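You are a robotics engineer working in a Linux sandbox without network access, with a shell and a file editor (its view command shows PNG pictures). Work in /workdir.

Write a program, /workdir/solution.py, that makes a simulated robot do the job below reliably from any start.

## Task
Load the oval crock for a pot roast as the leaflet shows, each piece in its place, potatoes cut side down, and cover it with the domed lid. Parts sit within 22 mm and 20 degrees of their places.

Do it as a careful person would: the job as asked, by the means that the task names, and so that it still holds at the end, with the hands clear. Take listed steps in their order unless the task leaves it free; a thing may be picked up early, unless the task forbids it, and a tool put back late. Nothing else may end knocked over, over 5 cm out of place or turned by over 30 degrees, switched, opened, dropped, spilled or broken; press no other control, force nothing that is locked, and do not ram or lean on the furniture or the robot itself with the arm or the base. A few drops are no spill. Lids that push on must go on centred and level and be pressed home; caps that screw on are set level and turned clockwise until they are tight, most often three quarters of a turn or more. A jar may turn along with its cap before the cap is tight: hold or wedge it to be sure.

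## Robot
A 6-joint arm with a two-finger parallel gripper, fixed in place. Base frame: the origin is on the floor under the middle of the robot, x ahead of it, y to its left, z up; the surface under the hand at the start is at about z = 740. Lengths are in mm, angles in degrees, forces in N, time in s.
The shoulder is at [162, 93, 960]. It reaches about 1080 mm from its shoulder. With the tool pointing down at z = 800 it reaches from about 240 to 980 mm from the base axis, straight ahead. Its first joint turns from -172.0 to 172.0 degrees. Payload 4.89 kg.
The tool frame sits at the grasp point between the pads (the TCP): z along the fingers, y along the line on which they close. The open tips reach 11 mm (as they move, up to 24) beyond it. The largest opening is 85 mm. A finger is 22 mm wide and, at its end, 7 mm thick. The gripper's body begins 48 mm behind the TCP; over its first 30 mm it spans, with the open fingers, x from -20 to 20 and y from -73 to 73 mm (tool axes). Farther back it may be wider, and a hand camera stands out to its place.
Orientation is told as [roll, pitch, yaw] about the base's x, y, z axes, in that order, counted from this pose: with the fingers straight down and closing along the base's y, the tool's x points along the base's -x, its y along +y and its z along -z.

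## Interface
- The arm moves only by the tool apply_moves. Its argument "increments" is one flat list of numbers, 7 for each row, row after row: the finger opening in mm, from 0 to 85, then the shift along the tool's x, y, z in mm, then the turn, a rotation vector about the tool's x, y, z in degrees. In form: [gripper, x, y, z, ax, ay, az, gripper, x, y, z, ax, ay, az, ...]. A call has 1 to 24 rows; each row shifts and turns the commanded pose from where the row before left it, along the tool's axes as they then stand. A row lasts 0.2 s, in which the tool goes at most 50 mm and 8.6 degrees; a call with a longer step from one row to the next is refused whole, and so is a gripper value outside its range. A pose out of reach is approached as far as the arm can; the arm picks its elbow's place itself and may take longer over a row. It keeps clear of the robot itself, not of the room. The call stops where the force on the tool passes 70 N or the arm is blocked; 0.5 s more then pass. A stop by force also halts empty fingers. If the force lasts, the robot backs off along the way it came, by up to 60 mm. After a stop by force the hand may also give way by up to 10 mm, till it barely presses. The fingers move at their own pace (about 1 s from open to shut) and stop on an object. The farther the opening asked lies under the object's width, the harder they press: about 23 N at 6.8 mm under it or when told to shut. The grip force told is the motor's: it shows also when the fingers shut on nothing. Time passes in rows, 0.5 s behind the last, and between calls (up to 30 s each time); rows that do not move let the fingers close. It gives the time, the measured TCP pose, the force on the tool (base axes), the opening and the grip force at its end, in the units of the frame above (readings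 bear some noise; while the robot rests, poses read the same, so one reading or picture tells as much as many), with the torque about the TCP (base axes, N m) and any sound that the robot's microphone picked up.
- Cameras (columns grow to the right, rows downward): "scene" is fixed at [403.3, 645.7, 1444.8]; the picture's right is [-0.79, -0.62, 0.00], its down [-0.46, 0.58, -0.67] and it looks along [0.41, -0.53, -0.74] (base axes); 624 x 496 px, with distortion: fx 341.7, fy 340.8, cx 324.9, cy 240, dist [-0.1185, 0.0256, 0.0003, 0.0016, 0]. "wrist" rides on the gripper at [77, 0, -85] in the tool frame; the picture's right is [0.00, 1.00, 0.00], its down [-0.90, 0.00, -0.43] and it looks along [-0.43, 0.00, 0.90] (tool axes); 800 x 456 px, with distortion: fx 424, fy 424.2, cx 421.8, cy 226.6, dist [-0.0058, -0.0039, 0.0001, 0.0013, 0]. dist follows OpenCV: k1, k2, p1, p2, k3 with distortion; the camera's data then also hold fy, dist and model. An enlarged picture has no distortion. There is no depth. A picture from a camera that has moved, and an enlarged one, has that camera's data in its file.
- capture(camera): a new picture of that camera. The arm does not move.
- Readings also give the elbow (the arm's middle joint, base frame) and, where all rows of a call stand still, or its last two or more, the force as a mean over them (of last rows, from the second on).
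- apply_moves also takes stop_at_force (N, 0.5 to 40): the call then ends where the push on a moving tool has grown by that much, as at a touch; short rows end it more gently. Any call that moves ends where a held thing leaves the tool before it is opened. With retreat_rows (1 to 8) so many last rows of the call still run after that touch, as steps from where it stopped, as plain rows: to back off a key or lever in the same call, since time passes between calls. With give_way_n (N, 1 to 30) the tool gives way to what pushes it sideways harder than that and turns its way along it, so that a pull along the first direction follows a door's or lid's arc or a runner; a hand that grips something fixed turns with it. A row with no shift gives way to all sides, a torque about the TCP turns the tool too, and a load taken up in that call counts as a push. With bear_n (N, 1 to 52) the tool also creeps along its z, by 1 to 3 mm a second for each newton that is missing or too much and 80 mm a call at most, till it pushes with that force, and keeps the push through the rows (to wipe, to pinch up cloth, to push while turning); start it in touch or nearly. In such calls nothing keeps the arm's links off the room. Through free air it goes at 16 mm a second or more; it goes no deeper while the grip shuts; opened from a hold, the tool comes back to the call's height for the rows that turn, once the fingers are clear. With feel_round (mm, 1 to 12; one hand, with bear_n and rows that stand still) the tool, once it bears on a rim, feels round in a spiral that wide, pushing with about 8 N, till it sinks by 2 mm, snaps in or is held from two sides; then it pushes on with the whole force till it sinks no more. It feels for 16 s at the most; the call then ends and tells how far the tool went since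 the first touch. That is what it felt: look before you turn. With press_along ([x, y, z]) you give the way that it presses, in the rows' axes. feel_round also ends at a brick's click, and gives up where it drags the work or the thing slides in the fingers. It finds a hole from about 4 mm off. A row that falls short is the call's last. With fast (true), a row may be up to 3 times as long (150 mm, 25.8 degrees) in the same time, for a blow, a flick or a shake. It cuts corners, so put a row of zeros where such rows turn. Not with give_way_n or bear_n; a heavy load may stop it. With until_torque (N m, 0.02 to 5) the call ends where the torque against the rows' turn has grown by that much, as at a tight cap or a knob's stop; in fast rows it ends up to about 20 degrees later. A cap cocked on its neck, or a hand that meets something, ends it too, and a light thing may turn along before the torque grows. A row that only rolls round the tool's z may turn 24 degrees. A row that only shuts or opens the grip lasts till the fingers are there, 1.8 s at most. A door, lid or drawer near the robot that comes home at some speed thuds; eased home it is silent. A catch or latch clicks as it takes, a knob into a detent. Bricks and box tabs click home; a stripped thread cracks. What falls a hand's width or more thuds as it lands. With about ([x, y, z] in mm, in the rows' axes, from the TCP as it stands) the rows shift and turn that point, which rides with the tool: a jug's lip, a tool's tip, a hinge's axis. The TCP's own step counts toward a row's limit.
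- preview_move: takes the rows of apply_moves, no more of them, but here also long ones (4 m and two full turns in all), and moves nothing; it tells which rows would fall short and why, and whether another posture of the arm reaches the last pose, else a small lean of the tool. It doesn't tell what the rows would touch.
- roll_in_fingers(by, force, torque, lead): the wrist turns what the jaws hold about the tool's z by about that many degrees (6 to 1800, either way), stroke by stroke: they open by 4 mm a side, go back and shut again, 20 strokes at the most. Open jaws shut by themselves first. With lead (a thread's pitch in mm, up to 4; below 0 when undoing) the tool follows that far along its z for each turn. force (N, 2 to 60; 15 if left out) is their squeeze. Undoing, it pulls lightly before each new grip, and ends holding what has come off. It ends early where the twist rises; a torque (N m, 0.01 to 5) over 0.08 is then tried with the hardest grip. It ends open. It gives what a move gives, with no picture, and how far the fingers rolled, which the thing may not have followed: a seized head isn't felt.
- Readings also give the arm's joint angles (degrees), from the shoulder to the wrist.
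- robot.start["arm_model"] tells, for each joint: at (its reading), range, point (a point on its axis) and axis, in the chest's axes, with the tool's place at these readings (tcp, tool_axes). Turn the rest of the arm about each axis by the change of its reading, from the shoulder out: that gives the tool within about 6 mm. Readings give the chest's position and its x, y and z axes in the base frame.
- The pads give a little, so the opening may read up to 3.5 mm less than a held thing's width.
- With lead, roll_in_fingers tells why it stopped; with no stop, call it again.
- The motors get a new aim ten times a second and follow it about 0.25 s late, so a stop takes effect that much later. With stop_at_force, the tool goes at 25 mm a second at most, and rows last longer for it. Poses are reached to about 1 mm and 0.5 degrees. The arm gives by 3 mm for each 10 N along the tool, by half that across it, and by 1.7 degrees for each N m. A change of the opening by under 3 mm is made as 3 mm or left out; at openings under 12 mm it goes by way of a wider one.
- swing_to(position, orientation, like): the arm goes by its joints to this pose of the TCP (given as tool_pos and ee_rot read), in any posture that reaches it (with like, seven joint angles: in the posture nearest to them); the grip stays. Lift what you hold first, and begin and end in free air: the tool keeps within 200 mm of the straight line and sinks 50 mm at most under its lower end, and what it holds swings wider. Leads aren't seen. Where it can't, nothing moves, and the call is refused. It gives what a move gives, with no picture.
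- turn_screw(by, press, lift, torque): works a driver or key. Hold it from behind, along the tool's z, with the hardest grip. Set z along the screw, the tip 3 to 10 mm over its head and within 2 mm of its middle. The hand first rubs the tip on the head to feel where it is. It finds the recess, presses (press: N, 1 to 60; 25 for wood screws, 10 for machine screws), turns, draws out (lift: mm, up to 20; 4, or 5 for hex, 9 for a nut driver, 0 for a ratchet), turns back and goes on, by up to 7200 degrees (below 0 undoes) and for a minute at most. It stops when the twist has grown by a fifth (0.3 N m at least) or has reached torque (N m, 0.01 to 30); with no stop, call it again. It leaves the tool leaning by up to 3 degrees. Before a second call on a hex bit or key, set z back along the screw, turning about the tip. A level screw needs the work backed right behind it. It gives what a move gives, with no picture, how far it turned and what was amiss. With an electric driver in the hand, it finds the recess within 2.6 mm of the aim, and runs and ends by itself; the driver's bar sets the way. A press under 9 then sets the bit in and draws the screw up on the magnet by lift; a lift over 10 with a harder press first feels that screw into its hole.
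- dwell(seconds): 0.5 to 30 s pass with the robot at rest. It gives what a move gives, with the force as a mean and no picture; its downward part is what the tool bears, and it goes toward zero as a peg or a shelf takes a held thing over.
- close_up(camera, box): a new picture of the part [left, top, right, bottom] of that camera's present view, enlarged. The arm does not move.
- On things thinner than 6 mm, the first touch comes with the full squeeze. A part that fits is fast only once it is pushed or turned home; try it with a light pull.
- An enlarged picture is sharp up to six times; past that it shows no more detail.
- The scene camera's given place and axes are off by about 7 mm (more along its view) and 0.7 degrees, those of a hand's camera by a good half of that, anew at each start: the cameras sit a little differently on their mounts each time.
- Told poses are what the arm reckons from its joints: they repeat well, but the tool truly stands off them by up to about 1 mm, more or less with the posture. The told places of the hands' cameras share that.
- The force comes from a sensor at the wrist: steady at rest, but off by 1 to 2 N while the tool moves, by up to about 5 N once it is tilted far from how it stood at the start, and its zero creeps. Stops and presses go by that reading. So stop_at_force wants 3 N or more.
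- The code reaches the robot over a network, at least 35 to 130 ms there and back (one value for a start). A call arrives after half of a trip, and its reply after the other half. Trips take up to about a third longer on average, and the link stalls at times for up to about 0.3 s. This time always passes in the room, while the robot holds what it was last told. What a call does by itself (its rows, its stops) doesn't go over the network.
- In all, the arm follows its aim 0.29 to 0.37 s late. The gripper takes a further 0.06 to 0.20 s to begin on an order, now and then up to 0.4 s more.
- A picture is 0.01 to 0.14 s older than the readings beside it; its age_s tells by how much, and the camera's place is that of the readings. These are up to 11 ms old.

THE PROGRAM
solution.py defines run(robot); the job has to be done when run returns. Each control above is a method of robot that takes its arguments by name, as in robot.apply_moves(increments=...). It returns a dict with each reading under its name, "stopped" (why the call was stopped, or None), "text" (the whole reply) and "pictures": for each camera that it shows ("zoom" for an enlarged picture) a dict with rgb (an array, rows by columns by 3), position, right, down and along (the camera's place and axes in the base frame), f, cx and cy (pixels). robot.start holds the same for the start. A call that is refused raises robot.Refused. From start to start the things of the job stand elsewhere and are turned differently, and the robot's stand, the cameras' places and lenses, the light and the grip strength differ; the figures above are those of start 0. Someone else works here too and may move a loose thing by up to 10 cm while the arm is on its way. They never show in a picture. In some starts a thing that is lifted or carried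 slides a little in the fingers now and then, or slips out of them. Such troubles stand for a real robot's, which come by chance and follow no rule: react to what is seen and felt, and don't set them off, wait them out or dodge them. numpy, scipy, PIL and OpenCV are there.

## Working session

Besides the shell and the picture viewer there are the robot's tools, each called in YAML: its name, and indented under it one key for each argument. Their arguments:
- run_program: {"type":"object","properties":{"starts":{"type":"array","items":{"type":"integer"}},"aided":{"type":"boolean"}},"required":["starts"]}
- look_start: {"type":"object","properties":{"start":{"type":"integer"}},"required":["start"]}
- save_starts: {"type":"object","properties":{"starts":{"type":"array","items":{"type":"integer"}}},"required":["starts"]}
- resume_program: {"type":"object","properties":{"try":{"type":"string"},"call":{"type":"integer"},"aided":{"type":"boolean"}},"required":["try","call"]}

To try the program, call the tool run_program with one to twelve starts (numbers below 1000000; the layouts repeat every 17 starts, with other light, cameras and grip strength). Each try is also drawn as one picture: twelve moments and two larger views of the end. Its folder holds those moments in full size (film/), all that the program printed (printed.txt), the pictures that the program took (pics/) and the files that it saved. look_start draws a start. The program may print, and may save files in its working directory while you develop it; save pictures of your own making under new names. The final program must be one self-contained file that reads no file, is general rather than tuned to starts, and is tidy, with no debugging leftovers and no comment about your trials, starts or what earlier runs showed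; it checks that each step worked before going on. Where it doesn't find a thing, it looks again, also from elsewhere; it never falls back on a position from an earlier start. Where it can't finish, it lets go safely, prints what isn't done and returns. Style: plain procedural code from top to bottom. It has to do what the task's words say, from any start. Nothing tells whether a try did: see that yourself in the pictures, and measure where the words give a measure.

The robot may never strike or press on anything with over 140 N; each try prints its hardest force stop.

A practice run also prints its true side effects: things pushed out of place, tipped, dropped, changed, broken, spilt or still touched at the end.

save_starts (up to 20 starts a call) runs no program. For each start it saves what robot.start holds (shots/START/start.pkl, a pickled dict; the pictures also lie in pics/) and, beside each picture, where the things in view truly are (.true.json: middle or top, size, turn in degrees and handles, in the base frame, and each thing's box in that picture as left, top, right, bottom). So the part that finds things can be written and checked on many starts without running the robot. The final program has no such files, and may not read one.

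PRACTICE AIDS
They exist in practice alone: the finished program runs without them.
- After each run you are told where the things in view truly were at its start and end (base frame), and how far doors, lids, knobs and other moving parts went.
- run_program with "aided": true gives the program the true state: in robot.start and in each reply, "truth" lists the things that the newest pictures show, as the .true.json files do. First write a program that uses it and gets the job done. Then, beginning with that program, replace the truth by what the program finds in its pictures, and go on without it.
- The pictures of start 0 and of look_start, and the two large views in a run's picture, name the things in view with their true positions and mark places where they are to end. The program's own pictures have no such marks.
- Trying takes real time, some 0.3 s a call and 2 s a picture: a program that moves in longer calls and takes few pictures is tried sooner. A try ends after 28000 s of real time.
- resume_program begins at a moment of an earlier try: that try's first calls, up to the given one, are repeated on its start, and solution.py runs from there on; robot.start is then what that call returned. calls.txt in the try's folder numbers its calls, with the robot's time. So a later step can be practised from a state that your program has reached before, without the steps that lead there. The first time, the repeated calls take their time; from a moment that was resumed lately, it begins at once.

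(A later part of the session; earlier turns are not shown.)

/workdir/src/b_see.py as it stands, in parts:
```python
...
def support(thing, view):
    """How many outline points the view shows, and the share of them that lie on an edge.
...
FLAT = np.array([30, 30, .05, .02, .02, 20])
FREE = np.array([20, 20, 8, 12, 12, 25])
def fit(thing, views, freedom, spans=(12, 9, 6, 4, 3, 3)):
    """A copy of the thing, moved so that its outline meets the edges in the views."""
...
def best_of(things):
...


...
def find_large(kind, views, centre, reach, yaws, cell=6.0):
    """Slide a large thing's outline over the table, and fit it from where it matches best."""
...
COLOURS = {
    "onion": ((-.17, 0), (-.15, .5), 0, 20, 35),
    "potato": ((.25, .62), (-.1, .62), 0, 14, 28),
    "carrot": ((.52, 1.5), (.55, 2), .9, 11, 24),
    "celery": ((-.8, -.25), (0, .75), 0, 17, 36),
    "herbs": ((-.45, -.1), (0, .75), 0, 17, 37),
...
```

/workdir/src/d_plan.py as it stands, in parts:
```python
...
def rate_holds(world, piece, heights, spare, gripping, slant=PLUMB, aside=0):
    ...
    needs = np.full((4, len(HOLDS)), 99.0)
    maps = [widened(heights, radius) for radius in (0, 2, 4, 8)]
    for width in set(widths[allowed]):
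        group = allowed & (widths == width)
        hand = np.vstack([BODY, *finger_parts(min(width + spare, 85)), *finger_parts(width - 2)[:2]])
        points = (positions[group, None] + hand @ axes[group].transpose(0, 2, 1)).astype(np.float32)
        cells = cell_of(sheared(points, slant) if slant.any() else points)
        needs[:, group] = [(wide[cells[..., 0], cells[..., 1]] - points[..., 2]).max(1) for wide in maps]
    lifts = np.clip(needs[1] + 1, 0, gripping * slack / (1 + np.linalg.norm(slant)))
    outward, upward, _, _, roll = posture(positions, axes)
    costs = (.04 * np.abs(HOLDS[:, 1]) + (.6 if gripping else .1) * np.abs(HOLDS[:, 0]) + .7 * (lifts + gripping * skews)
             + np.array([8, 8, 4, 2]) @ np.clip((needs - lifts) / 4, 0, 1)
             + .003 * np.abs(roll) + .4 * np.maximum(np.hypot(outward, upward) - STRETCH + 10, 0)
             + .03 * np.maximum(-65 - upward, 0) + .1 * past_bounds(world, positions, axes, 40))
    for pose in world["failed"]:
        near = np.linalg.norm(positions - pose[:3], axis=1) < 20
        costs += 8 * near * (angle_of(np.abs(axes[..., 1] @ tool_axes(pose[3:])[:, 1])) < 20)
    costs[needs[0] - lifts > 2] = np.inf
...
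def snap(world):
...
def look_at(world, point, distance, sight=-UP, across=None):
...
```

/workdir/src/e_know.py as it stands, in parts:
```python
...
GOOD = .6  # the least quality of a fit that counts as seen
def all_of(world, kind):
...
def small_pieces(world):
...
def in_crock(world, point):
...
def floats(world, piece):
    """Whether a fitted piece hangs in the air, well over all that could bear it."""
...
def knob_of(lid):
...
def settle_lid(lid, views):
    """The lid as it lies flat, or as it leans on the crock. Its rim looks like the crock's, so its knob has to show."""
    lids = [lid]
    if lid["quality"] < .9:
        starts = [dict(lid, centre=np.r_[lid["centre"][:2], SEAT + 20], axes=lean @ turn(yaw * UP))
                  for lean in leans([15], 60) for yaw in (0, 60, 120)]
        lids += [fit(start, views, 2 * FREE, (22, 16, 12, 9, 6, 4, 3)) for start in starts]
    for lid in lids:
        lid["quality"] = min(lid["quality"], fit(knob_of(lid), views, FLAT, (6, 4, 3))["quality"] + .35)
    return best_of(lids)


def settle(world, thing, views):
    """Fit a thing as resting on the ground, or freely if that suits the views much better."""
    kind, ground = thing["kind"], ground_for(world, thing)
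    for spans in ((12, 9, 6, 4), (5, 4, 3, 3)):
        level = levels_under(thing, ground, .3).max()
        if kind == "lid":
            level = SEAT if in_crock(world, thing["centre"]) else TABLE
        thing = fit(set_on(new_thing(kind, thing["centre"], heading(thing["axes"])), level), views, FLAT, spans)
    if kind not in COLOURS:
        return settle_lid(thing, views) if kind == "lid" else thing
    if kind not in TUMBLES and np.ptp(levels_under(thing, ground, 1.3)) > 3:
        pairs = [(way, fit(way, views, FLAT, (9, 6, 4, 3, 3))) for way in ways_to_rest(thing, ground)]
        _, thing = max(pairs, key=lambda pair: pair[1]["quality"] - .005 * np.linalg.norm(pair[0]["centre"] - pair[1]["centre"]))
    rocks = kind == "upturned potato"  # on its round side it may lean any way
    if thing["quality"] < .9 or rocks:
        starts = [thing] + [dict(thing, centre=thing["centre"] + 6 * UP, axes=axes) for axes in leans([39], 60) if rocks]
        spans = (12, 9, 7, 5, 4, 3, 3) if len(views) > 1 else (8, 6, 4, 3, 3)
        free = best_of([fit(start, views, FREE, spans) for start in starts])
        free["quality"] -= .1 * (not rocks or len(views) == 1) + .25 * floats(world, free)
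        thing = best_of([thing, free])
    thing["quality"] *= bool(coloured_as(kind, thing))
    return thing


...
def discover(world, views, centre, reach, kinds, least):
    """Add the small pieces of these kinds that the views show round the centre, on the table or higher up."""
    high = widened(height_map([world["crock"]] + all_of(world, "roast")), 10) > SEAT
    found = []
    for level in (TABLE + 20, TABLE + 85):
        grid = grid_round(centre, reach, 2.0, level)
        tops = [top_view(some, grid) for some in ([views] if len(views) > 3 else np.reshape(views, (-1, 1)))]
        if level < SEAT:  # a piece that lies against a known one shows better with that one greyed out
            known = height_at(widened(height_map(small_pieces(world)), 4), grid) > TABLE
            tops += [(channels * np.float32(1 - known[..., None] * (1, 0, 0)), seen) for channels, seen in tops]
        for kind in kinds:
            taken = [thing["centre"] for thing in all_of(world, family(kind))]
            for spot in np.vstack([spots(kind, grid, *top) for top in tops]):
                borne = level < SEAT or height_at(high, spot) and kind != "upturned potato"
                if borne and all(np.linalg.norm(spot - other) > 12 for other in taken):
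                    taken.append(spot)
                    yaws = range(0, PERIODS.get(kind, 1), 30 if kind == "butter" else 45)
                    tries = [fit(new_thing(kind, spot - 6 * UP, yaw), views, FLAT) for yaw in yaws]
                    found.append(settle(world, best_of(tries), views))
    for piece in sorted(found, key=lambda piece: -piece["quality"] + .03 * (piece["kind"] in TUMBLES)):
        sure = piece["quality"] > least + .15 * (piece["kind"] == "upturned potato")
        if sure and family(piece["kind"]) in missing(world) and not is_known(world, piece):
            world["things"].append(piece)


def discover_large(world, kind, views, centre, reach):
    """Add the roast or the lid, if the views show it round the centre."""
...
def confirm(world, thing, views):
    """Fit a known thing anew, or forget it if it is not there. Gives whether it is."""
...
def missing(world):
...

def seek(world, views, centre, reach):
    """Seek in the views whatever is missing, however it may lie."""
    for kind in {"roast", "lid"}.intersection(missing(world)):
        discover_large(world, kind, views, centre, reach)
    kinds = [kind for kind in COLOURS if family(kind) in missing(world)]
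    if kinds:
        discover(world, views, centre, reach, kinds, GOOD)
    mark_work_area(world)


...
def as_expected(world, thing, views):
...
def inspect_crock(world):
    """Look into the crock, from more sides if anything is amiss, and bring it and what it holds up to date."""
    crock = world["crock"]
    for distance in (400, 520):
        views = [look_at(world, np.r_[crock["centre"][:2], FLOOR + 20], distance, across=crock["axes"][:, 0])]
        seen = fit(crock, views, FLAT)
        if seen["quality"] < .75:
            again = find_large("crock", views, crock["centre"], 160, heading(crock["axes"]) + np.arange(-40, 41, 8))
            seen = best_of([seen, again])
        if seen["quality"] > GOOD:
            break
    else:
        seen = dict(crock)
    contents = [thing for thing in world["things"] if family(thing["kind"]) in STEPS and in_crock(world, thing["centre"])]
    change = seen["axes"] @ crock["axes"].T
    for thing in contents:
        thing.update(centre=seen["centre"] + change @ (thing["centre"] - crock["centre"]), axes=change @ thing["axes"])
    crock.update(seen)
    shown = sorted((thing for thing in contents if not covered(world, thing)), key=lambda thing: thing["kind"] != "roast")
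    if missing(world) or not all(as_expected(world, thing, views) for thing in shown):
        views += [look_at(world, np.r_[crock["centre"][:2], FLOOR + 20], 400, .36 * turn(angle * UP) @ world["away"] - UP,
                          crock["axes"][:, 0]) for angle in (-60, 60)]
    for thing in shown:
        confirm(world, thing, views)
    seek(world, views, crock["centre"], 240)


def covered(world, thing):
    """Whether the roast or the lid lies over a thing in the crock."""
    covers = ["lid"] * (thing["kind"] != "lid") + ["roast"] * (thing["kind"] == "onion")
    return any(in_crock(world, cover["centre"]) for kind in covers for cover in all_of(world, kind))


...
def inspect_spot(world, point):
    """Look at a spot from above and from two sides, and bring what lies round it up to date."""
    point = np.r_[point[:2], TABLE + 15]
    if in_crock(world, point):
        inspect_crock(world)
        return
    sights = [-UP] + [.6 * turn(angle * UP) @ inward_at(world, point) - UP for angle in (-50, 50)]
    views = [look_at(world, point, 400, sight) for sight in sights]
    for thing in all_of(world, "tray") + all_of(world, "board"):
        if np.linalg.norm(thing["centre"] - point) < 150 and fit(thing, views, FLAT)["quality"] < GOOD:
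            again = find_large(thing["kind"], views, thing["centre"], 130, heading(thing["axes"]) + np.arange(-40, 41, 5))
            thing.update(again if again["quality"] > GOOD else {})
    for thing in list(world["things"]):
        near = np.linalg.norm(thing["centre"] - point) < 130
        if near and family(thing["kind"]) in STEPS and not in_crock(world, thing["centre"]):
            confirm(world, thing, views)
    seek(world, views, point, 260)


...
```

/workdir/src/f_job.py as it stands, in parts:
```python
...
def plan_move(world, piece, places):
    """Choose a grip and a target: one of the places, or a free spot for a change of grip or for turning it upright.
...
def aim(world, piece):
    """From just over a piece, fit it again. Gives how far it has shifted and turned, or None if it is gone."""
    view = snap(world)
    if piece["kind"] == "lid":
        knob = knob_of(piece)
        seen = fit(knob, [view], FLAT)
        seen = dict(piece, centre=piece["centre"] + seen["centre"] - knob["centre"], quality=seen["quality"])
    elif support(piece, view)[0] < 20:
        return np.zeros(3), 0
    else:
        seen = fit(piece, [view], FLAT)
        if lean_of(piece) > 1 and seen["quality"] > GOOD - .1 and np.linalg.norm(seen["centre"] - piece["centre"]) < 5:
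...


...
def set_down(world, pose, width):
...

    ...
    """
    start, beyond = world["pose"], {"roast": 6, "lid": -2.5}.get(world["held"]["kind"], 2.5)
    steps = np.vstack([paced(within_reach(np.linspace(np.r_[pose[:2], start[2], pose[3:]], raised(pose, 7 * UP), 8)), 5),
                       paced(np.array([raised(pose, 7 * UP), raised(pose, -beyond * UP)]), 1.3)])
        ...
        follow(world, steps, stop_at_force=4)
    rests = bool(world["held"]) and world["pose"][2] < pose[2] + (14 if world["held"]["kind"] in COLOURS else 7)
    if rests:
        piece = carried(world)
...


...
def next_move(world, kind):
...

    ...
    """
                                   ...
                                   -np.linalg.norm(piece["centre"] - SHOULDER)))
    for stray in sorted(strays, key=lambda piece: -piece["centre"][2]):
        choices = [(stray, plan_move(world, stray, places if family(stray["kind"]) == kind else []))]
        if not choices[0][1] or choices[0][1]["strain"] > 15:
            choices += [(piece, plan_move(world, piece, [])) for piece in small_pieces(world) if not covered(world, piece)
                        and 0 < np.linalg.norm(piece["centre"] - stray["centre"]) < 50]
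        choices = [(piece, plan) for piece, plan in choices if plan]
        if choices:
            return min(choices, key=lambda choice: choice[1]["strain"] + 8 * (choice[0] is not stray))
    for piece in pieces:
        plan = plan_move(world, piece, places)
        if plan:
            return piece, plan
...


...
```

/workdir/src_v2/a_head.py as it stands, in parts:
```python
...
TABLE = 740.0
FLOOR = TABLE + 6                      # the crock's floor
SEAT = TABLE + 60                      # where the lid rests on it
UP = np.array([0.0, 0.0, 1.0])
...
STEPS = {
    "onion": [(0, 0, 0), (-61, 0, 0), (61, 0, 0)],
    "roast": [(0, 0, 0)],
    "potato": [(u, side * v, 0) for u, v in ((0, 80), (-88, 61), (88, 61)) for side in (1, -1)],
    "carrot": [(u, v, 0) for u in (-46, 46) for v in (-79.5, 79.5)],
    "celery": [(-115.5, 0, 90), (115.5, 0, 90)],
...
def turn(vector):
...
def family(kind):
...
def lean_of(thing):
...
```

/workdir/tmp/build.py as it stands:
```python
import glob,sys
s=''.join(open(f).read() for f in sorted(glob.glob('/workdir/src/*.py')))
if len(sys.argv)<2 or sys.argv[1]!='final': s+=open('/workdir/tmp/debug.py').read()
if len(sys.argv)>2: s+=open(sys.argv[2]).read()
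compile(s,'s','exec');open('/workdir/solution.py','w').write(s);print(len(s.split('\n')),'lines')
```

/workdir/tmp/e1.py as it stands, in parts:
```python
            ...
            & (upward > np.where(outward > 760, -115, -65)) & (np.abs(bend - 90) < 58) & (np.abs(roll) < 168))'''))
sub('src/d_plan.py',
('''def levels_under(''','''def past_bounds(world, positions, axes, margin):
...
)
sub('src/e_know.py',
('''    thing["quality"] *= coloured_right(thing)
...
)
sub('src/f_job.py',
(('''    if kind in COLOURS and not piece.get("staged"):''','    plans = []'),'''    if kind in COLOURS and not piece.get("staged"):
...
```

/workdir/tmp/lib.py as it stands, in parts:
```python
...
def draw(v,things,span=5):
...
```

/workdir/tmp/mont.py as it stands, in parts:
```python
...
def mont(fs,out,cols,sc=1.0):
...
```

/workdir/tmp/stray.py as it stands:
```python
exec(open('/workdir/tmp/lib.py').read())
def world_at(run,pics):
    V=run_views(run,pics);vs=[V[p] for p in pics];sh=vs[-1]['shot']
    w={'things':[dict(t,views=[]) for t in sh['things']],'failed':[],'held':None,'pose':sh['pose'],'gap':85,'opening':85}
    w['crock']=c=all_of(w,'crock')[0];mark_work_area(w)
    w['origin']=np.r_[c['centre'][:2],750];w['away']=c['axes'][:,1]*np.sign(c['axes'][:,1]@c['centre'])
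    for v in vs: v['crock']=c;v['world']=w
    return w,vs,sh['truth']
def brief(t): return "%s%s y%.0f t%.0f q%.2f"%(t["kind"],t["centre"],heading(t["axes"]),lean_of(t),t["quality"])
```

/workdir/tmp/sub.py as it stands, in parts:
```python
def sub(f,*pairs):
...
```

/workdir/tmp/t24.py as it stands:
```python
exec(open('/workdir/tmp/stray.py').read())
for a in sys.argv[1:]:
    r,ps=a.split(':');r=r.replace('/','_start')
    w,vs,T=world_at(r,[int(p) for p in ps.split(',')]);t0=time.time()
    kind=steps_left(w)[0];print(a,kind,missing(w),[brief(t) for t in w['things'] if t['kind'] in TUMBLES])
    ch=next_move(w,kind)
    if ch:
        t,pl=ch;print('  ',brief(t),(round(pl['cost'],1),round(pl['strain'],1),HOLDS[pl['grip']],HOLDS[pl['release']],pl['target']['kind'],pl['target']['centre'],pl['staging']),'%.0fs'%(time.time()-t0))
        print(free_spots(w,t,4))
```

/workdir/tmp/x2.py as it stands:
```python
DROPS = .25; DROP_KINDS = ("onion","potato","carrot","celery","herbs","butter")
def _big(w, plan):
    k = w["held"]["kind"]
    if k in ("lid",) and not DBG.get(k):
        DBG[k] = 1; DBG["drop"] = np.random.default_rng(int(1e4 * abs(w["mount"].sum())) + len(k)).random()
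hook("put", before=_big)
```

```bash
cd /workdir; python3 tmp/moves.py 036_start13 0 45 | cut -c1-150 | grep -v "| p[0-9]* \(tt0\)\?$" | cut -c1-150; grep -A12 "MOVE lid" runs/036_start13/log.txt | sed -n '14,40p' | cut -c1-150
```

```text
2 58 onion[905 -5 757] y4 t0 q0.96 -> [822 398 754] c0 [0 0 345] [0 0 322] | p18 tt0 DROP
5 101 potato[852 -166 757] y3 t18 q0.99 -> [902 401 757] c0 [0 -5 322] [0 -5 285] | p26 tt19
10 180 potato[504 -97 751] y-0 t0 q0.99 -> [878 486 757] c0 [0 -10 330] [0 -10 300] | p36 tt0 DROP
13 227 carrot[799 63 759] y2 t0 q1.00 -> [744 350 756] c8 [0 25 352] [8 25 255] | p44 tt0 DROP
14 243 rolled carrot[733 355 761] y42 t0 q0.96 -> [690 86 765] c54 [0 25 0] [0 25 0] S | p48 tt90
15 262 rolled carrot[689 85 765] y0 t0 q0.96 -> [642 -24 790] c17 [0 65 270] [0 -25 345] S | p52 tt90
18 313 carrot[641 -24 760] y4 t0 q0.99 -> [741 442 756] c9 [0 20 337] [8 20 285] | p60 tt180 DROP
20 345 celery[594 238 753] y107 t12 q1.00 -> [819 514 754] c1 [0 -5 270] [0 -5 270] | p66  DROP
21 359 celery[734 420 766] y163 t30 q0.80 -> [684 220 748] c20 [0 -35 180] [0 -35 0] S | p70  >20.4(0 >17.6(0 NOPICK
22 376 potato[743 392 757] y37 t0 q0.71 -> [684 220 751] c31 [8 -10 7] [8 -10 7] S | p74 tt0 >36.8(2 >32.4(0 NOPICK
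23 391 potato[739 393 757] y1 t0 q0.86 -> [684 220 751] c34 [8 20 330] [8 20 22] S | p78 tt0 >35.5(0 >33.1(20 NOPICK
24 409 potato[740 395 757] y1 t0 q0.92 -> [684 220 751] c26 [-8 15 22] [-8 15 22] S | p82 tt0 touch[742 398 787] >35.2(0 >32.4(0 NOPICK
25 425 potato[740 394 757] y3 t0 q0.92 -> [684 220 751] c26 [-8 -15 345] [-8 -15 7] S | p86 tt0 touch[737 398 787] >35.2(0 >31.9(0 NOPICK
26 442 potato[740 394 757] y-0 t0 q0.94 -> [684 220 751] c29 [-15 -5 7] [-15 -5 15] S | p90 tt0 touch[738 398 788] >35.2(0 >31.9(0 NOPICK
27 459 carrot[742 457 756] y-154 t0 q0.93 -> [741 442 756] c18 [15 -5 142] [15 -5 67] | p94 tt0 touch[740 454 789] >25.2(0 >22.3(0 NOPICK
28 476 carrot[743 463 756] y0 t0 q0.91 -> [741 442 756] c18 [15 10 330] [15 10 52] | p98 tt0 touch[743 460 787] >25.2(0 >22.3(0 NOPICK
31 532 potato[740 393 757] y7 t0 q0.91 -> [740 86 761] c30 [-15 -10 322] [-15 -10 0] S | p110 tt0 touch[740 397 789] NOPICK
32 545 potato[740 393 757] y5 t0 q0.89 -> [740 86 761] c35 [-8 20 22] [-8 20 0] S | p114 tt0 touch[743 397 787] NOPICK
33 556 potato[740 393 757] y3 t0 q0.90 -> [740 86 761] c35 [-8 -10 345] [-8 -10 0] S | p118 tt0 touch[737 395 786] >35.2(0 >31.9(0 NOPICK
34 573 potato[740 392 757] y9 t0 q0.88 -> [740 86 761] c38 [-15 20 352] [-8 20 0] S | p122 tt0 touch[744 395 789] NOPICK
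35 586 potato[740 392 757] y4 t0 q0.87 -> [740 86 761] c38 [-15 -10 322] [-15 -10 0] S | p126 tt0 touch[740 397 788] NOPICK
[769 1951]   set_down [818.2 397.  889.1   0.  -20.   16.6]
[771 1954]    stop: touch [818.9 397.3 896.4] F [ 1.9  1.1 -6.1]
[772 1956]   PUT FAILED gap 41.5
[773 1959]   set_down [786.1 577.5 875.8 -11.1  -4.7  60.9]
[783 1977] MOVE lid[789.7 566.3 834.9] y-44 t0 q0.00 -> [822.9 398.9 843.5] cost 0.8 [ 0.  -5.  82.5] [  0.   -5.  262.5]  
[785 1983]   aim pic 160 (array([-3.9,  5.7,  0. ]), 0) q0.73 err[-7.3  4.   4.9] ty-136.0 tt18 sz
[788 1989]   grip lid 37.5>42.4(20.3) [784.6 571.7 878.6  -0.1  -5.4  38.3]
[789 1990]   pick True gap 42.4 F [-0.1  0.9 -7.3]
[790 1994]   set_down [822.1 399.3 888.2  -0.   -5.   -5.9]
[792 1996]    stop: touch [821.3 399.8 908.7] F [-0.3  0.6 -7.4]
[793 1997]   PUT FAILED gap 39.6
[794 2000]   set_down [784.6 571.7 878.6  -0.1  -5.4  38.3]
[796 2003]    stop: touch [785.  571.5 914.8] F [-0.1  0.5 -7.1]
[798 2007]    stop: touch [782.1 569.7 907.5] F [-0.5  0.7 -7.7]
[806 2022]   FOUND lid[794.8 572.9 829.9] y-40 t18 q0.94 err[-0.2 -0.1  0.9] ty-133.0 tt18 sz
[806 2022] MOVE lid[794.8 572.9 829.9] y-40 t18 q0.94 -> [822.9 398.9 843.5] cost 1.8 [  0. -20.  60.] [  0. -20. 240.]  
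[808 2028]   aim pic 164 (array([-2.5, -0.3,  0. ]), 0) q0.62 err[-2.7 -0.3  0.9] ty-133.0 tt18 sz
[811 2033]   grip lid 37.5>41.5(20.2) [786.1 585.8 872.8 -18.5 -14.5  24.5]
[812 2035]   pick True gap 41.5 F [-0.5  1.1 -6.7]
[813 2038]   set_down [818.6 401.8 888.8   0.  -20.  -28.4]
[820 2053]   inspected pic 165 lid[825.1 397.8 843.5] y-89 t0 q1.00 err[-0.9 -0.2  0.5] ty-179.0 tt0 sz crock q0.90 err[-0.2 -0.3  0.2] ty
```

```bash
cd /workdir; python3 - <<'EOF'
import sys; sys.path.insert(0,'/workdir/tmp')
from sub import sub
sub('src/e_know.py',
(('''    for lid in lids:
''','''    return best_of(lids)'''),'''    for seen in lids:
        knob = fit(knob_of(seen), views, FLAT, (6, 4, 3))
        seen["quality"] = min(seen["quality"], knob["quality"] + .35) - .1 * (seen is not lid)
'''),
('''        free["quality"] -= .1 * (not rocks or len(views) == 1) + .25 * floats(world, free)
''','''        free["quality"] -= (lean_of(free) / 400 if rocks and len(views) > 1 else .1) + .25 * floats(world, free)
'''),
('''least + .15 * (piece["kind"] == "upturned potato")''','''least + .22 * (piece["kind"] == "upturned potato")'''),
(('''    shown = sorted((thing for thing in contents''','''def covered('''),'''    contents.sort(key=lambda thing: thing["kind"] != "roast")
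    if missing(world) or not all(covered(world, thing) or as_expected(world, thing, views) for thing in contents):
        views += [look_at(world, middle, 400, .36 * turn(angle * UP) @ world["away"] - UP, crock["axes"][:, 0])
                  for angle in (-60, 60)]
    seek_large(world, views, crock["centre"], 240)
    for thing in [thing for thing in contents if not covered(world, thing)]:
        confirm(world, thing, views)
    seek(world, views, crock["centre"], 240)


'''),
('''        views = [look_at(world, np.r_[crock["centre"][:2], FLOOR + 20], distance, across=crock["axes"][:, 0])]
''','''        views = [look_at(world, np.r_[crock["centre"][:2], FLOOR + 20], distance, across=crock["axes"][:, 0])]
'''),
('''    crock.update(seen)
''','''    crock.update(seen)
    middle = np.r_[crock["centre"][:2], FLOOR + 20]
'''),
(('''def seek(world, views''','''    kinds = [kind for kind in COLOURS if family'''),'''def seek_large(world, views, centre, reach):
    for kind in ("roast", "lid"):
        if kind in missing(world):
            discover_large(world, kind, views, centre, reach)


def seek(world, views, centre, reach):
    """Seek in the views whatever is missing, however it may lie."""
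    seek_large(world, views, centre, reach)
'''),
('''        if near and family(thing["kind"]) in STEPS and not in_crock(world, thing["centre"]):
''','''        sunk = in_crock(world, thing["centre"]) and thing["centre"][2] < SEAT
        if near and family(thing["kind"]) in STEPS and not sunk:
'''))
sub('src/d_plan.py',
('''    lifts = np.clip(needs[1] + 1, 0, gripping * slack / (1 + np.linalg.norm(slant)))
''','''    slack = np.maximum(slack - .8 * widths * np.abs(y[:, 2]), 0)  # a rolled hand has one finger higher already
    lifts = np.clip(needs[1] + 1, 0, gripping * slack / (1 + np.linalg.norm(slant)))
'''))
sub('src/f_job.py',
(('''    view = snap(world)
    if piece["kind"] == "lid":''','''    elif support('''),'''    view = snap(world)
    knob = fit(knob_of(piece), [view], FLAT) if piece["kind"] == "lid" else None
    if knob and knob["quality"] > GOOD:
        seen = dict(piece, centre=piece["centre"] + knob["centre"] - knob_of(piece)["centre"], quality=knob["quality"])
'''),
('''    rests = bool(world["held"]) and world["pose"][2] < pose[2] + (14 if world["held"]["kind"] in COLOURS else 7)
''','''    rests = bool(world["held"]) and world["pose"][2] < pose[2] + short
'''),
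('''    start, beyond = world["pose"], {"roast": 6, "lid": -2.5}.get(world["held"]["kind"], 2.5)
''','''    start = world["pose"]
    short, beyond = {"roast": (7, 6), "lid": (20, -2.5)}.get(world["held"]["kind"], (14, 2.5))
'''),
(('''    for stray in sorted(strays''','''    for piece in pieces:
        plan = plan_move'''),'''    for stray in sorted(strays, key=lambda piece: -piece["centre"][2]):
        choices = [(0, stray, plan_move(world, stray, places if family(stray["kind"]) == kind else []))]
        if not choices[0][2] or choices[0][2]["strain"] > 15:
            for piece in small_pieces(world):
                apart = np.linalg.norm(piece["centre"] - stray["centre"])
                if 0 < apart < 75 and not covered(world, piece):
                    choices.append((apart, piece, plan_move(world, piece, [])))
        choices = [(plan["strain"] + .2 * apart, piece, plan) for apart, piece, plan in choices if plan]
        if choices:
            return min(choices, key=lambda choice: choice[0])[1:]
'''))
EOF
python3 tmp/t24.py 036/13:70 036/13:74 036/8:78 036/8:90 035/27:166 035/27:83 032/0:136 2>&1 | grep -v "^\[array"; cat > tmp/t27.py <<'EOF'
exec(open('/workdir/tmp/stray.py').read())
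for r,p in (('036_start8',232),('036_start8',244),('036_start4',112),('036_start13',164),('036_start0',88)):
    w,vs,T=world_at(r,[p]);l=all_of(w,'lid')[0];snap=lambda w:vs[0]
    print(r,brief(l),support(l,vs[0]),'knob',fit(knob_of(l),vs,FLAT)['quality'],aim(w,l),brief(l),[(x['centre'],x['tilt']) for x in T if 'lid' in x['name']])
EOF
python3 tmp/t27.py
```

```text
036/13:70 celery [] []
   celery[734.7 420.6 766.3] y163 t30 q0.80 (np.float64(20.1), np.float64(4.7), array([  0., -35., 180.]), array([  0., -35.,   0.]), 'celery', array([684., 220., 748.]), True) 1s
036/13:74 celery [] ['upturned celery[732.9 420.6 753.8] y-15 t0 q0.83']
   carrot[745.1 349.3 756. ] y61 t0 q0.98 (np.float64(27.6), np.float64(12.5), array([  0.,  25., 285.]), array([ 0. , 25. , 37.5]), 'carrot', array([684., 220., 750.]), True) 8s
036/8:78 butter [] []
   butter[ 546.7 -108.7  763.5] y42 t48 q0.82 (np.float64(18.4), np.float64(15.1), array([-15.,  45., 180.]), array([-15.,  45., 270.]), 'butter', array([588.7,  48.3, 825.3]), False) 3s
036/8:90 butter [] []
   celery[ 604.3 -110.2  754. ] y5 t0 q0.95 (np.float64(33.6), np.float64(18.7), array([ 0., 20., 90.]), array([  0.,  20., 270.]), 'celery', array([ 710., -194.,  748.]), True) 3s
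035/27:166 potato [] ['upended butter[804.4 302.6 760. ] y-14 t0 q0.90']
   upended butter[804.4 302.6 760. ] y-14 t0 q0.90 (np.float64(27.3), np.float64(10.4), array([  0., -20.,  90.]), array([  0. ,  70. , 277.5]), 'butter', array([698., -34., 787.]), True) 1s
035/27:83 butter [] []
   celery[818.8 279.3 754. ] y-0 t0 q0.93 (np.float64(35.4), np.float64(19.5), array([ 8., 25., 90.]), array([  8.,  25., 270.]), 'celery', array([690., 208., 748.]), True) 2s
032/0:136 butter [] []
   butter[728.7 198.5 760.6] y41 t15 q0.86 (np.float64(37.4), np.float64(20.8), array([15., 25.,  0.]), array([15., 25.,  0.]), 'butter', array([658., 112., 747.]), True) 3s
036_start8 lid[563.8 171.8 831.4] y135 t18 q0.84 (0, 0.0) knob 0.0 (array([0., 0., 0.]), 0) lid[563.8 171.8 831.4] y135 t18 q0.84 [([565.0, 172.0, 831.0], 18)]
036_start8 lid[564.  171.8 831.1] y135 t18 q0.84 (87, 0.8883629044454568) knob 0.553868881213793 (array([-0.4, -0.9,  0.2]), np.float64(-0.36717451105678833)) lid[563.6 171.  831.3] y134 t18 q0.89 [([565.0, 172.0, 831.0], 18)]
036_start4 lid[695.2 571.1 829.8] y-37 t17 q0.86 (115, 0.6092847871071639) knob 0.8354078551271844 (array([-1.1, -2. ,  0. ]), np.float64(0.0)) lid[694.  569.1 829.8] y-37 t17 q0.84 [([696.0, 571.0, 826.0], 17)]
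036_start13 lid[794.8 572.9 829.9] y-40 t18 q0.94 (103, 0.8403880141935232) knob 0.6170702325394309 (array([-2.5, -0.3,  0. ]), np.float64(0.0)) lid[792.3 572.7 829.9] y-40 t18 q0.62 [([795.0, 573.0, 829.0], 18)]
036_start0 lid[717.4 671.4 783.5] y-3 t0 q0.99 (111, 0.9369580315576632) knob 0.7855413608977442 (array([-1. ,  0.6,  0. ]), np.float64(0.0)) lid[716.4 671.9 783.5] y-3 t0 q0.79 [([717.0, 672.0, 783.0], 0)]
```

```bash
cd /workdir; python3 tmp/build.py dev tmp/x2.py
```

```text
1630 lines
```

run_program:
  starts: [8,27,13,1]
  aided: true

```text
start 8: the program ran to its end; ended at 1867 s after 788 calls; force stops 1, the hardest at 74 N; side effects: none; picture: runs/037_start8/film.png
truly, at the start (base frame, mm): oval crock middle [591.0, 5.0, 776.0], turned -89.0 degrees; tied roast middle [335.0, -8.0, 779.0], turned -87.0 degrees; domed lid middle [511.0, 391.0, 783.0], turned -91.0 degrees; onion slice middle [659.0, -308.0, 758.0], turned -100.0 degrees; onion slice middle [859.0, -384.0, 748.0], turned 100.0 degrees; onion slice middle [666.0, -545.0, 758.0], turned 94.0 degrees; potato half middle [493.0, -303.0, 761.0], turned -89.0 degrees; potato half middle [298.0, -432.0, 758.0], turned -41.0 degrees; potato half middle [390.0, -212.0, 751.0], turned -10.0 degrees; potato half middle [584.0, -304.0, 761.0], turned 155.0 degrees; potato half middle [292.0, -181.0, 751.0], turned -68.0 degrees; potato half middle [426.0, -368.0, 761.0], turned -89.0 degrees; carrot slice middle [282.0, -360.0, 750.0], turned 83.0 degrees; carrot slice middle [314.0, -580.0, 750.0], turned 27.0 degrees; carrot slice middle [740.0, -311.0, 750.0], turned -153.0 degrees; carrot slice middle [500.0, -364.0, 760.0], turned -91.0 degrees
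truly, at the end (base frame, mm): oval crock middle [591.0, 5.0, 776.0], turned -89.0 degrees; tied roast middle [592.0, 4.0, 791.0], turned -88.0 degrees; domed lid middle [575.0, 196.0, 828.0], turned -143.0 degrees; onion slice middle [587.0, 67.0, 754.0], turned -82.0 degrees; onion slice middle [593.0, 2.0, 754.0], turned 118.0 degrees; onion slice middle [594.0, -62.0, 754.0], turned 94.0 degrees; potato half middle [509.0, 4.0, 757.0], turned -51.0 degrees; potato half middle [528.0, 90.0, 757.0], turned -32.0 degrees; potato half middle [647.0, 92.0, 757.0], turned 78.0 degrees; potato half middle [671.0, 7.0, 757.0], turned -173.0 degrees; potato half middle [532.0, -85.0, 757.0], turned 36.0 degrees; potato half middle [710.0, -196.0, 751.0], turned -102.0 degrees; carrot slice middle [511.0, 48.0, 756.0], turned 117.0 degrees; carrot slice middle [671.0, -40.0, 756.0], turned -62.0 degrees; carrot slice middle [512.0, -42.0, 756.0], turned -74.0 degrees; carrot slice middle [668.0, 52.0, 756.0], turned -56.0 degrees
Not done: potato, butter, lid
t=1867 cpu=404 calls=788 {'MOVE': 47, 'staging': 20, 'pick False': 10, 'PUT FAILED': 6, 'TRAVEL FAILED': 9, 'LOST': 3, 'left the tool': 1}

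start 27: the program ran to its end; ended at 1129 s after 473 calls; force stops 0; side effects: none; picture: runs/037_start27/film.png
truly, at the start (base frame, mm): oval crock middle [817.0, 397.0, 776.0], turned -87.0 degrees; tied roast middle [572.0, 413.0, 779.0], turned -86.0 degrees; domed lid middle [754.0, 783.0, 783.0], turned -86.0 degrees; onion slice middle [909.0, 92.0, 758.0], turned -100.0 degrees; onion slice middle [688.0, -44.0, 758.0], turned -105.0 degrees; onion slice middle [1091.0, -13.0, 748.0], turned 110.0 degrees; potato half middle [611.0, 71.0, 761.0], turned 82.0 degrees; potato half middle [798.0, 95.0, 761.0], turned -159.0 degrees; potato half middle [544.0, -156.0, 757.0], turned -94.0 degrees; potato half middle [507.0, 2.0, 751.0], turned 144.0 degrees; potato half middle [540.0, 197.0, 751.0], turned 9.0 degrees; potato half middle [676.0, 32.0, 761.0], turned -89.0 degrees; carrot slice middle [612.0, -148.0, 760.0], turned -74.0 degrees; carrot slice middle [998.0, -107.0, 750.0], turned -1.0 degrees; carrot slice middle [673.0, 113.0, 760.0], turned 39.0 degrees; carrot slice middle [750.0, 36.0, 760.0], turned -91.0 degrees
truly, at the end (base frame, mm): oval crock middle [817.0, 397.0, 776.0], turned -87.0 degrees; tied roast middle [818.0, 395.0, 791.0], turned -88.0 degrees; domed lid middle [814.0, 421.0, 850.0], turned -172.0 degrees; onion slice middle [821.0, 336.0, 754.0], turned -79.0 degrees; onion slice middle [815.0, 456.0, 754.0], turned 174.0 degrees; potato half middle [880.0, 314.0, 757.0], turned 53.0 degrees; potato half middle [737.0, 391.0, 757.0], turned -137.0 degrees; potato half middle [899.0, 400.0, 757.0], turned 34.0 degrees; potato half middle [872.0, 484.0, 757.0], turned -159.0 degrees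; potato half middle [754.0, 481.0, 757.0], turned -31.0 degrees; potato half middle [763.0, 300.0, 757.0], turned -37.0 degrees; carrot slice middle [892.0, 446.0, 756.0], turned -58.0 degrees; carrot slice middle [738.0, 437.0, 756.0], turned 145.0 degrees; carrot slice middle [739.0, 346.0, 756.0], turned 71.0 degrees; carrot slice middle [896.0, 353.0, 756.0], turned -65.0 degrees; celery piece middle [813.0, 509.0, 754.0], turned 93.0 degrees
Not done: lid
t=1129 cpu=117 calls=473 {'MOVE': 33, 'pick False': 11, 'PUT FAILED': 3, 'TRAVEL FAILED': 3, 'left the tool': 1}

start 13: the program ran to its end; ended at 1578 s after 679 calls; force stops 0; side effects: none; picture: runs/037_start13/film.png
truly, at the start (base frame, mm): oval crock middle [823.0, 399.0, 776.0], turned -88.0 degrees; tied roast middle [590.0, 402.0, 779.0], turned -85.0 degrees; domed lid middle [734.0, 813.0, 783.0], turned -81.0 degrees; onion slice middle [909.0, 92.0, 758.0], turned -100.0 degrees; onion slice middle [906.0, -5.0, 758.0], turned -92.0 degrees; onion slice middle [946.0, -89.0, 758.0], turned 39.0 degrees; potato half middle [506.0, -97.0, 751.0], turned 59.0 degrees; potato half middle [522.0, 155.0, 751.0], turned -117.0 degrees; potato half middle [853.0, -166.0, 758.0], turned 55.0 degrees; potato half middle [675.0, -60.0, 761.0], turned -139.0 degrees; potato half middle [606.0, 69.0, 761.0], turned 112.0 degrees; potato half middle [676.0, 32.0, 761.0], turned -89.0 degrees; carrot slice middle [842.0, 3.0, 760.0], turned -97.0 degrees; carrot slice middle [658.0, -193.0, 750.0], turned 171.0 degrees; carrot slice middle [800.0, 63.0, 760.0], turned -160.0 degrees; carrot slice middle [750.0, 36.0, 760.0], turned -91.0 degrees
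truly, at the end (base frame, mm): oval crock middle [823.0, 399.0, 776.0], turned -88.0 degrees; tied roast middle [826.0, 407.0, 791.0], turned -87.0 degrees; domed lid middle [825.0, 398.0, 843.0], turned -178.0 degrees; onion slice middle [833.0, 342.0, 754.0], turned -64.0 degrees; potato half middle [880.0, 487.0, 757.0], turned 119.0 degrees; potato half middle [762.0, 483.0, 757.0], turned -152.0 degrees; potato half middle [904.0, 402.0, 757.0], turned 105.0 degrees; potato half middle [743.0, 397.0, 757.0], turned -106.0 degrees; potato half middle [765.0, 312.0, 757.0], turned -150.0 degrees; potato half middle [887.0, 316.0, 757.0], turned -85.0 degrees; carrot slice middle [746.0, 351.0, 756.0], turned -103.0 degrees; carrot slice middle [901.0, 445.0, 756.0], turned -173.0 degrees; carrot slice middle [742.0, 441.0, 756.0], turned 121.0 degrees; carrot slice middle [904.0, 355.0, 756.0], turned -69.0 degrees; celery piece middle [814.0, 280.0, 754.0], turned -87.0 degrees; celery piece middle [818.0, 515.0, 754.0], turned -88.0 degrees
The crock is loaded and covered.
t=1578 cpu=164 calls=679 {'MOVE': 41, 'staging': 7, 'pick False': 4, 'PUT FAILED': 8, 'TRAVEL FAILED': 8, 'SEARCH': 1, 'left the tool': 1}

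start 1: the program ran to its end; ended at 1031 s after 420 calls; force stops 0; side effects: none; picture: runs/037_start1/film.png
truly, at the start (base frame, mm): oval crock middle [830.0, 392.0, 776.0], turned -90.0 degrees; tied roast middle [576.0, 432.0, 779.0], turned -90.0 degrees; domed lid middle [759.0, 787.0, 783.0], turned -84.0 degrees; onion slice middle [909.0, 92.0, 758.0], turned -100.0 degrees; onion slice middle [964.0, -14.0, 755.0], turned 133.0 degrees; onion slice middle [960.0, -117.0, 755.0], turned 19.0 degrees; potato half middle [587.0, 153.0, 760.0], turned 36.0 degrees; potato half middle [595.0, 74.0, 761.0], turned -175.0 degrees; potato half middle [521.0, -80.0, 751.0], turned 77.0 degrees; potato half middle [752.0, -126.0, 761.0], turned 51.0 degrees; potato half middle [661.0, -41.0, 761.0], turned 171.0 degrees; potato half middle [676.0, 32.0, 761.0], turned -89.0 degrees; carrot slice middle [600.0, -194.0, 750.0], turned 163.0 degrees; carrot slice middle [815.0, -80.0, 760.0], turned 120.0 degrees; carrot slice middle [633.0, 302.0, 756.0], turned 58.0 degrees; carrot slice middle [750.0, 36.0, 760.0], turned -91.0 degrees
truly, at the end (base frame, mm): oval crock middle [830.0, 392.0, 776.0], turned -90.0 degrees; tied roast middle [832.0, 389.0, 791.0], turned -91.0 degrees; domed lid middle [831.0, 392.0, 843.0], turned 180.0 degrees; potato half middle [911.0, 388.0, 757.0], turned 7.0 degrees; potato half middle [774.0, 479.0, 757.0], turned 146.0 degrees; potato half middle [893.0, 474.0, 757.0], turned 133.0 degrees; potato half middle [752.0, 394.0, 757.0], turned 86.0 degrees; potato half middle [886.0, 303.0, 757.0], turned 150.0 degrees; potato half middle [768.0, 304.0, 757.0], turned -47.0 degrees;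 carrot slice middle [755.0, 442.0, 756.0], turned 153.0 degrees; carrot slice middle [750.0, 347.0, 756.0], turned -179.0 degrees; carrot slice middle [913.0, 434.0, 756.0], turned 22.0 degrees; carrot slice middle [907.0, 343.0, 756.0], turned -69.0 degrees; celery piece middle [829.0, 275.0, 754.0], turned -92.0 degrees; celery piece middle [834.0, 506.0, 754.0], turned 88.0 degrees; butter pat middle [832.0, 344.0, 828.0], turned -90.0 degrees
The crock is loaded and covered.
t=1031 cpu=102 calls=420 {'MOVE': 26, 'staging': 1, 'pick False': 1, 'PUT FAILED': 4, 'TRAVEL FAILED': 4}
```

```bash
cd /workdir; for s in 8 27; do echo "== $s"; python3 tmp/moves.py 037_start$s 0 90 | cut -c1-165 | awk '/ lid\[/{f=1} f' | head -6; done; grep -n -B6 -A6 "passed\|70 N\|blocked" runs/037_start8/log.txt | cut -c1-190 | head -40
```

```text
== 8
24 356 lid[509 391 783] y179 t0 q0.99 -> [590 5 843] c0 [0 0 210] [0 0 210] | p72 tt0 DROP LOST
25 370 herbs[589 25 827] y3 t3 q0.87 -> [591 3 827] c0 [0 0 270] [0 0 90] | p76  touch[589 27 870] NOPICK LOST
26 381 herbs[589 25 827] y3 t3 q0.87 -> [734 180 747] c22 [0 0 270] [0 0 270] S | p80  touch[589 26 868] NOPICK
27 392 butter[587 54 824] y98 t6 q0.82 -> [472 204 747] c16 [0 5 180] [0 5 0] S | p84  touch[587 56 880] NOPICK
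28 403 butter[587 54 824] y8 t6 q0.91 -> [472 204 747] c21 [0 45 90] [0 45 90] S | p88  touch[584 75 879] NOPICK
29 414 butter[592 -41 825] y97 t6 q0.98 -> [708 -194 747] c14 [0 0 270] [0 0 270] S | p92 
== 27
21 359 lid[756 783 783] y4 t0 q0.96 -> [818 395 843] c3 [0 -40 60] [0 -40 240] | p60 tt0 DROP
22 373 lid[811 424 843] y102 t0 q0.65 -> [818 396 843] c0 [0 0 285] [0 0 285] | p64 tt5 touch[811 430 911] NOPICK
23 385 lid[811 424 843] y102 t0 q0.65 -> [818 395 843] c0 [0 0 262] [0 0 262] | p68 tt5 touch[807 428 911] NOPICK
24 398 lid[815 420 843] y95 t8 q0.65 -> [818 395 843] c0 [0 0 315] [0 0 315] | p72 GONE tt5 NOPICK
25 406 lid[815 419 843] y95 t7 q0.65 -> [818 395 843] c0 [0 0 315] [0 0 315] | p76 GONE tt5 NOPICK
26 414 lid[815 420 843] y95 t7 q0.65 -> [818 395 843] c0 [0 0 315] [0 0 315] | p80 GONE tt5 NOPICK
259-[476 1093]   aim pic 108 (array([ 0.5,  0.5, -0. ]), -1) q0.88 
260-[478 1096]    stop: touch [600.1  22.6 870.6] F [-1.6  0.8  0.1]
261-[479 1097]   pick False gap 39.1 F [-1.5  0.6  0.2]
262-[485 1106]   FOUND herbs[588.6 121.1 753.5] y2 t0 q0.73 
263-[485 1106]   inspected pic 111 herbs[588.6 121.1 753.5] y2 t0 q0.73  crock q0.83 err[-0.6 -0.   0.2] ty
264-[485 1106] MOVE herbs[588.6 121.1 753.5] y2 t0 q0.73 -> [694.  214.  747.5] cost 16.8 [  0.   5. 270.] [  0.   5. 270.] staging 
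265:[486 1120]    stop: stopped in row 16: the force on the tool passed its limit at 74 N (the readings are from after the stop); the commanded pose is now the measured one [594.4 122.4 865.
266-[486 1120]   TRAVEL FAILED [594.4 122.4 865.5   1.5   4.3 -87.4] [588.7 120.  813.2   0.    5.  -88. ]
267-[486 1120]   pick False gap 70.3 F [0.  0.7 5.4]
268-[492 1130]   FOUND celery[587.4 121.  754. ] y1 t0 q0.89 
269-[492 1130]   FOUND herbs[594.4  15.8 827.4] y-2 t3 q0.89 
270-[492 1130]   inspected pic 114 herbs[594.4  15.8 827.4] y-2 t3 q0.89  crock q0.87 err[-0.8  0.   0.2] ty
271-[492 1130] MOVE butter[ 708.8 -193.4  747. ] y46 t0 q0.96 -> [593.1 -41.2 825.5] cost 0.1 [  0.   0. 270.] [  0.   0. 270.]  
```

```bash
cd /workdir; grep -A9 "DROP lid" runs/037_start8/log.txt | cut -c1-170; cat > tmp/t26.py <<'EOF'
exec(open('/workdir/tmp/stray.py').read())
ims=[]
for r,pics in (('037_start8',[73,74,75]),('037_start8',[77,78,79]),('037_start27',[61,62,63]),('037_start27',[73,74,75])):
    w,vs,T=world_at(r,pics);w['things']=[t for t in w['things'] if t['kind']!='lid'];t0=time.time()
    print(r,[(x['centre'],x['yaw']+90,x['tilt']) for x in T if 'lid' in x['name']])
    c=w['crock']['centre']
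    for level in (TABLE,SEAT):
        a=find_large('lid',vs,np.r_[c[:2],level+43.5],240,range(0,180,10),4.)
        b=settle(w,a,vs);f=fit(a,vs,2*FREE,(22,16,12,9,6,4,3))
        print('  ',brief(a),'->',brief(b),'free',brief(f),'k%.2f'%fit(knob_of(f),vs,FLAT,(6,4,3))['quality'])
    ims+=[draw(v,[b,knob_of(b)])[:,120:720] for v in vs]
mont(ims[:3]+ims[6:9],'/workdir/tmp/a.png',3,.8)
EOF
python3 tmp/t26.py
```

```text
[364 820]    DROP lid row 12 of 18 [566.7 114.7 940.3]
[364 820]   TRAVEL FAILED [577.   58.4 934.9  -0.2   0.3 -46.8] [589.3   5.3 917.5   0.    0.  -58.9]
[364 820]   PUT FAILED gap 48.7
[370 828]   LOST herbs[589.4   4.3 827.5] y3 t3 q0.93 
[370 828]   FOUND herbs[589.4  25.8 827.1] y3 t3 q0.87 
[370 828]   inspected pic 75 herbs[589.4  25.8 827.1] y3 t3 q0.87  crock q0.82 err[-0.9 -0.   0.2] ty
[370 828] MOVE herbs[589.4  25.8 827.1] y3 t3 q0.87 -> [591.2   3.7 827.5] cost 0.4 [  0.   0. 270.] [ 0.  0. 90.]  
[372 843]   aim pic 76 (array([0.1, 0.1, 0.9]), 0) q0.85 
[374 845]    stop: touch [589.4  27.1 870.2] F [0.1 0.4 0. ]
[375 847]   pick False gap 73.2 F [ 1.  -0.8 -0.3]
037_start8 [([564.0, 156.0, 834.0], -58.0, 19)]
   lid[607.1  99.8 783.5] y90 t0 q0.26 -> lid[580.  106.7 823.6] y126 t4 q0.26 free lid[596.   93.4 786.3] y94 t9 q0.25 k0.11
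   lid[600.3 -11.  843.5] y75 t0 q0.51 -> lid[600.4 -10.9 843.5] y76 t0 q0.44 free lid[597.9 -10.9 859.6] y86 t5 q0.63 k0.08
037_start8 [([564.0, 157.0, 834.0], -58.0, 19)]
   lid[607.2 100.4 783.5] y90 t0 q0.25 -> lid[581.8 107.7 822.3] y128 t4 q0.25 free lid[593.7  92.  786.7] y93 t11 q0.27 k0.11
   lid[600.3 -10.9 843.5] y75 t0 q0.51 -> lid[600.5 -10.9 843.5] y76 t0 q0.44 free lid[598.3 -11.1 859.7] y86 t5 q0.64 k0.07
037_start27 [([814.0, 421.0, 850.0], -82.0, 5)]
   lid[847.6 426.2 783.5] y83 t0 q0.28 -> lid[822.6 426.  828.4] y79 t5 q0.41 free lid[819.4 413.  795.7] y86 t18 q0.38 k0.08
   lid[811.5 424.8 843.5] y103 t0 q0.65 -> lid[811.9 424.9 843.5] y102 t0 q0.65 free lid[814.5 420.8 850.9] y98 t4 q0.97 k0.72
037_start27 [([814.0, 421.0, 850.0], -82.0, 5)]
   lid[852.1 426.3 783.5] y81 t0 q0.23 -> lid[821.2 423.4 839.5] y85 t0 q0.48 free lid[828.6 417.  793.3] y85 t13 q0.30 k0.17
   lid[811.6 424.4 843.5] y103 t0 q0.65 -> lid[815.5 419.9 843.7] y95 t7 q0.65 free lid[814.8 420.5 850.9] y98 t4 q0.97 k0.72
```

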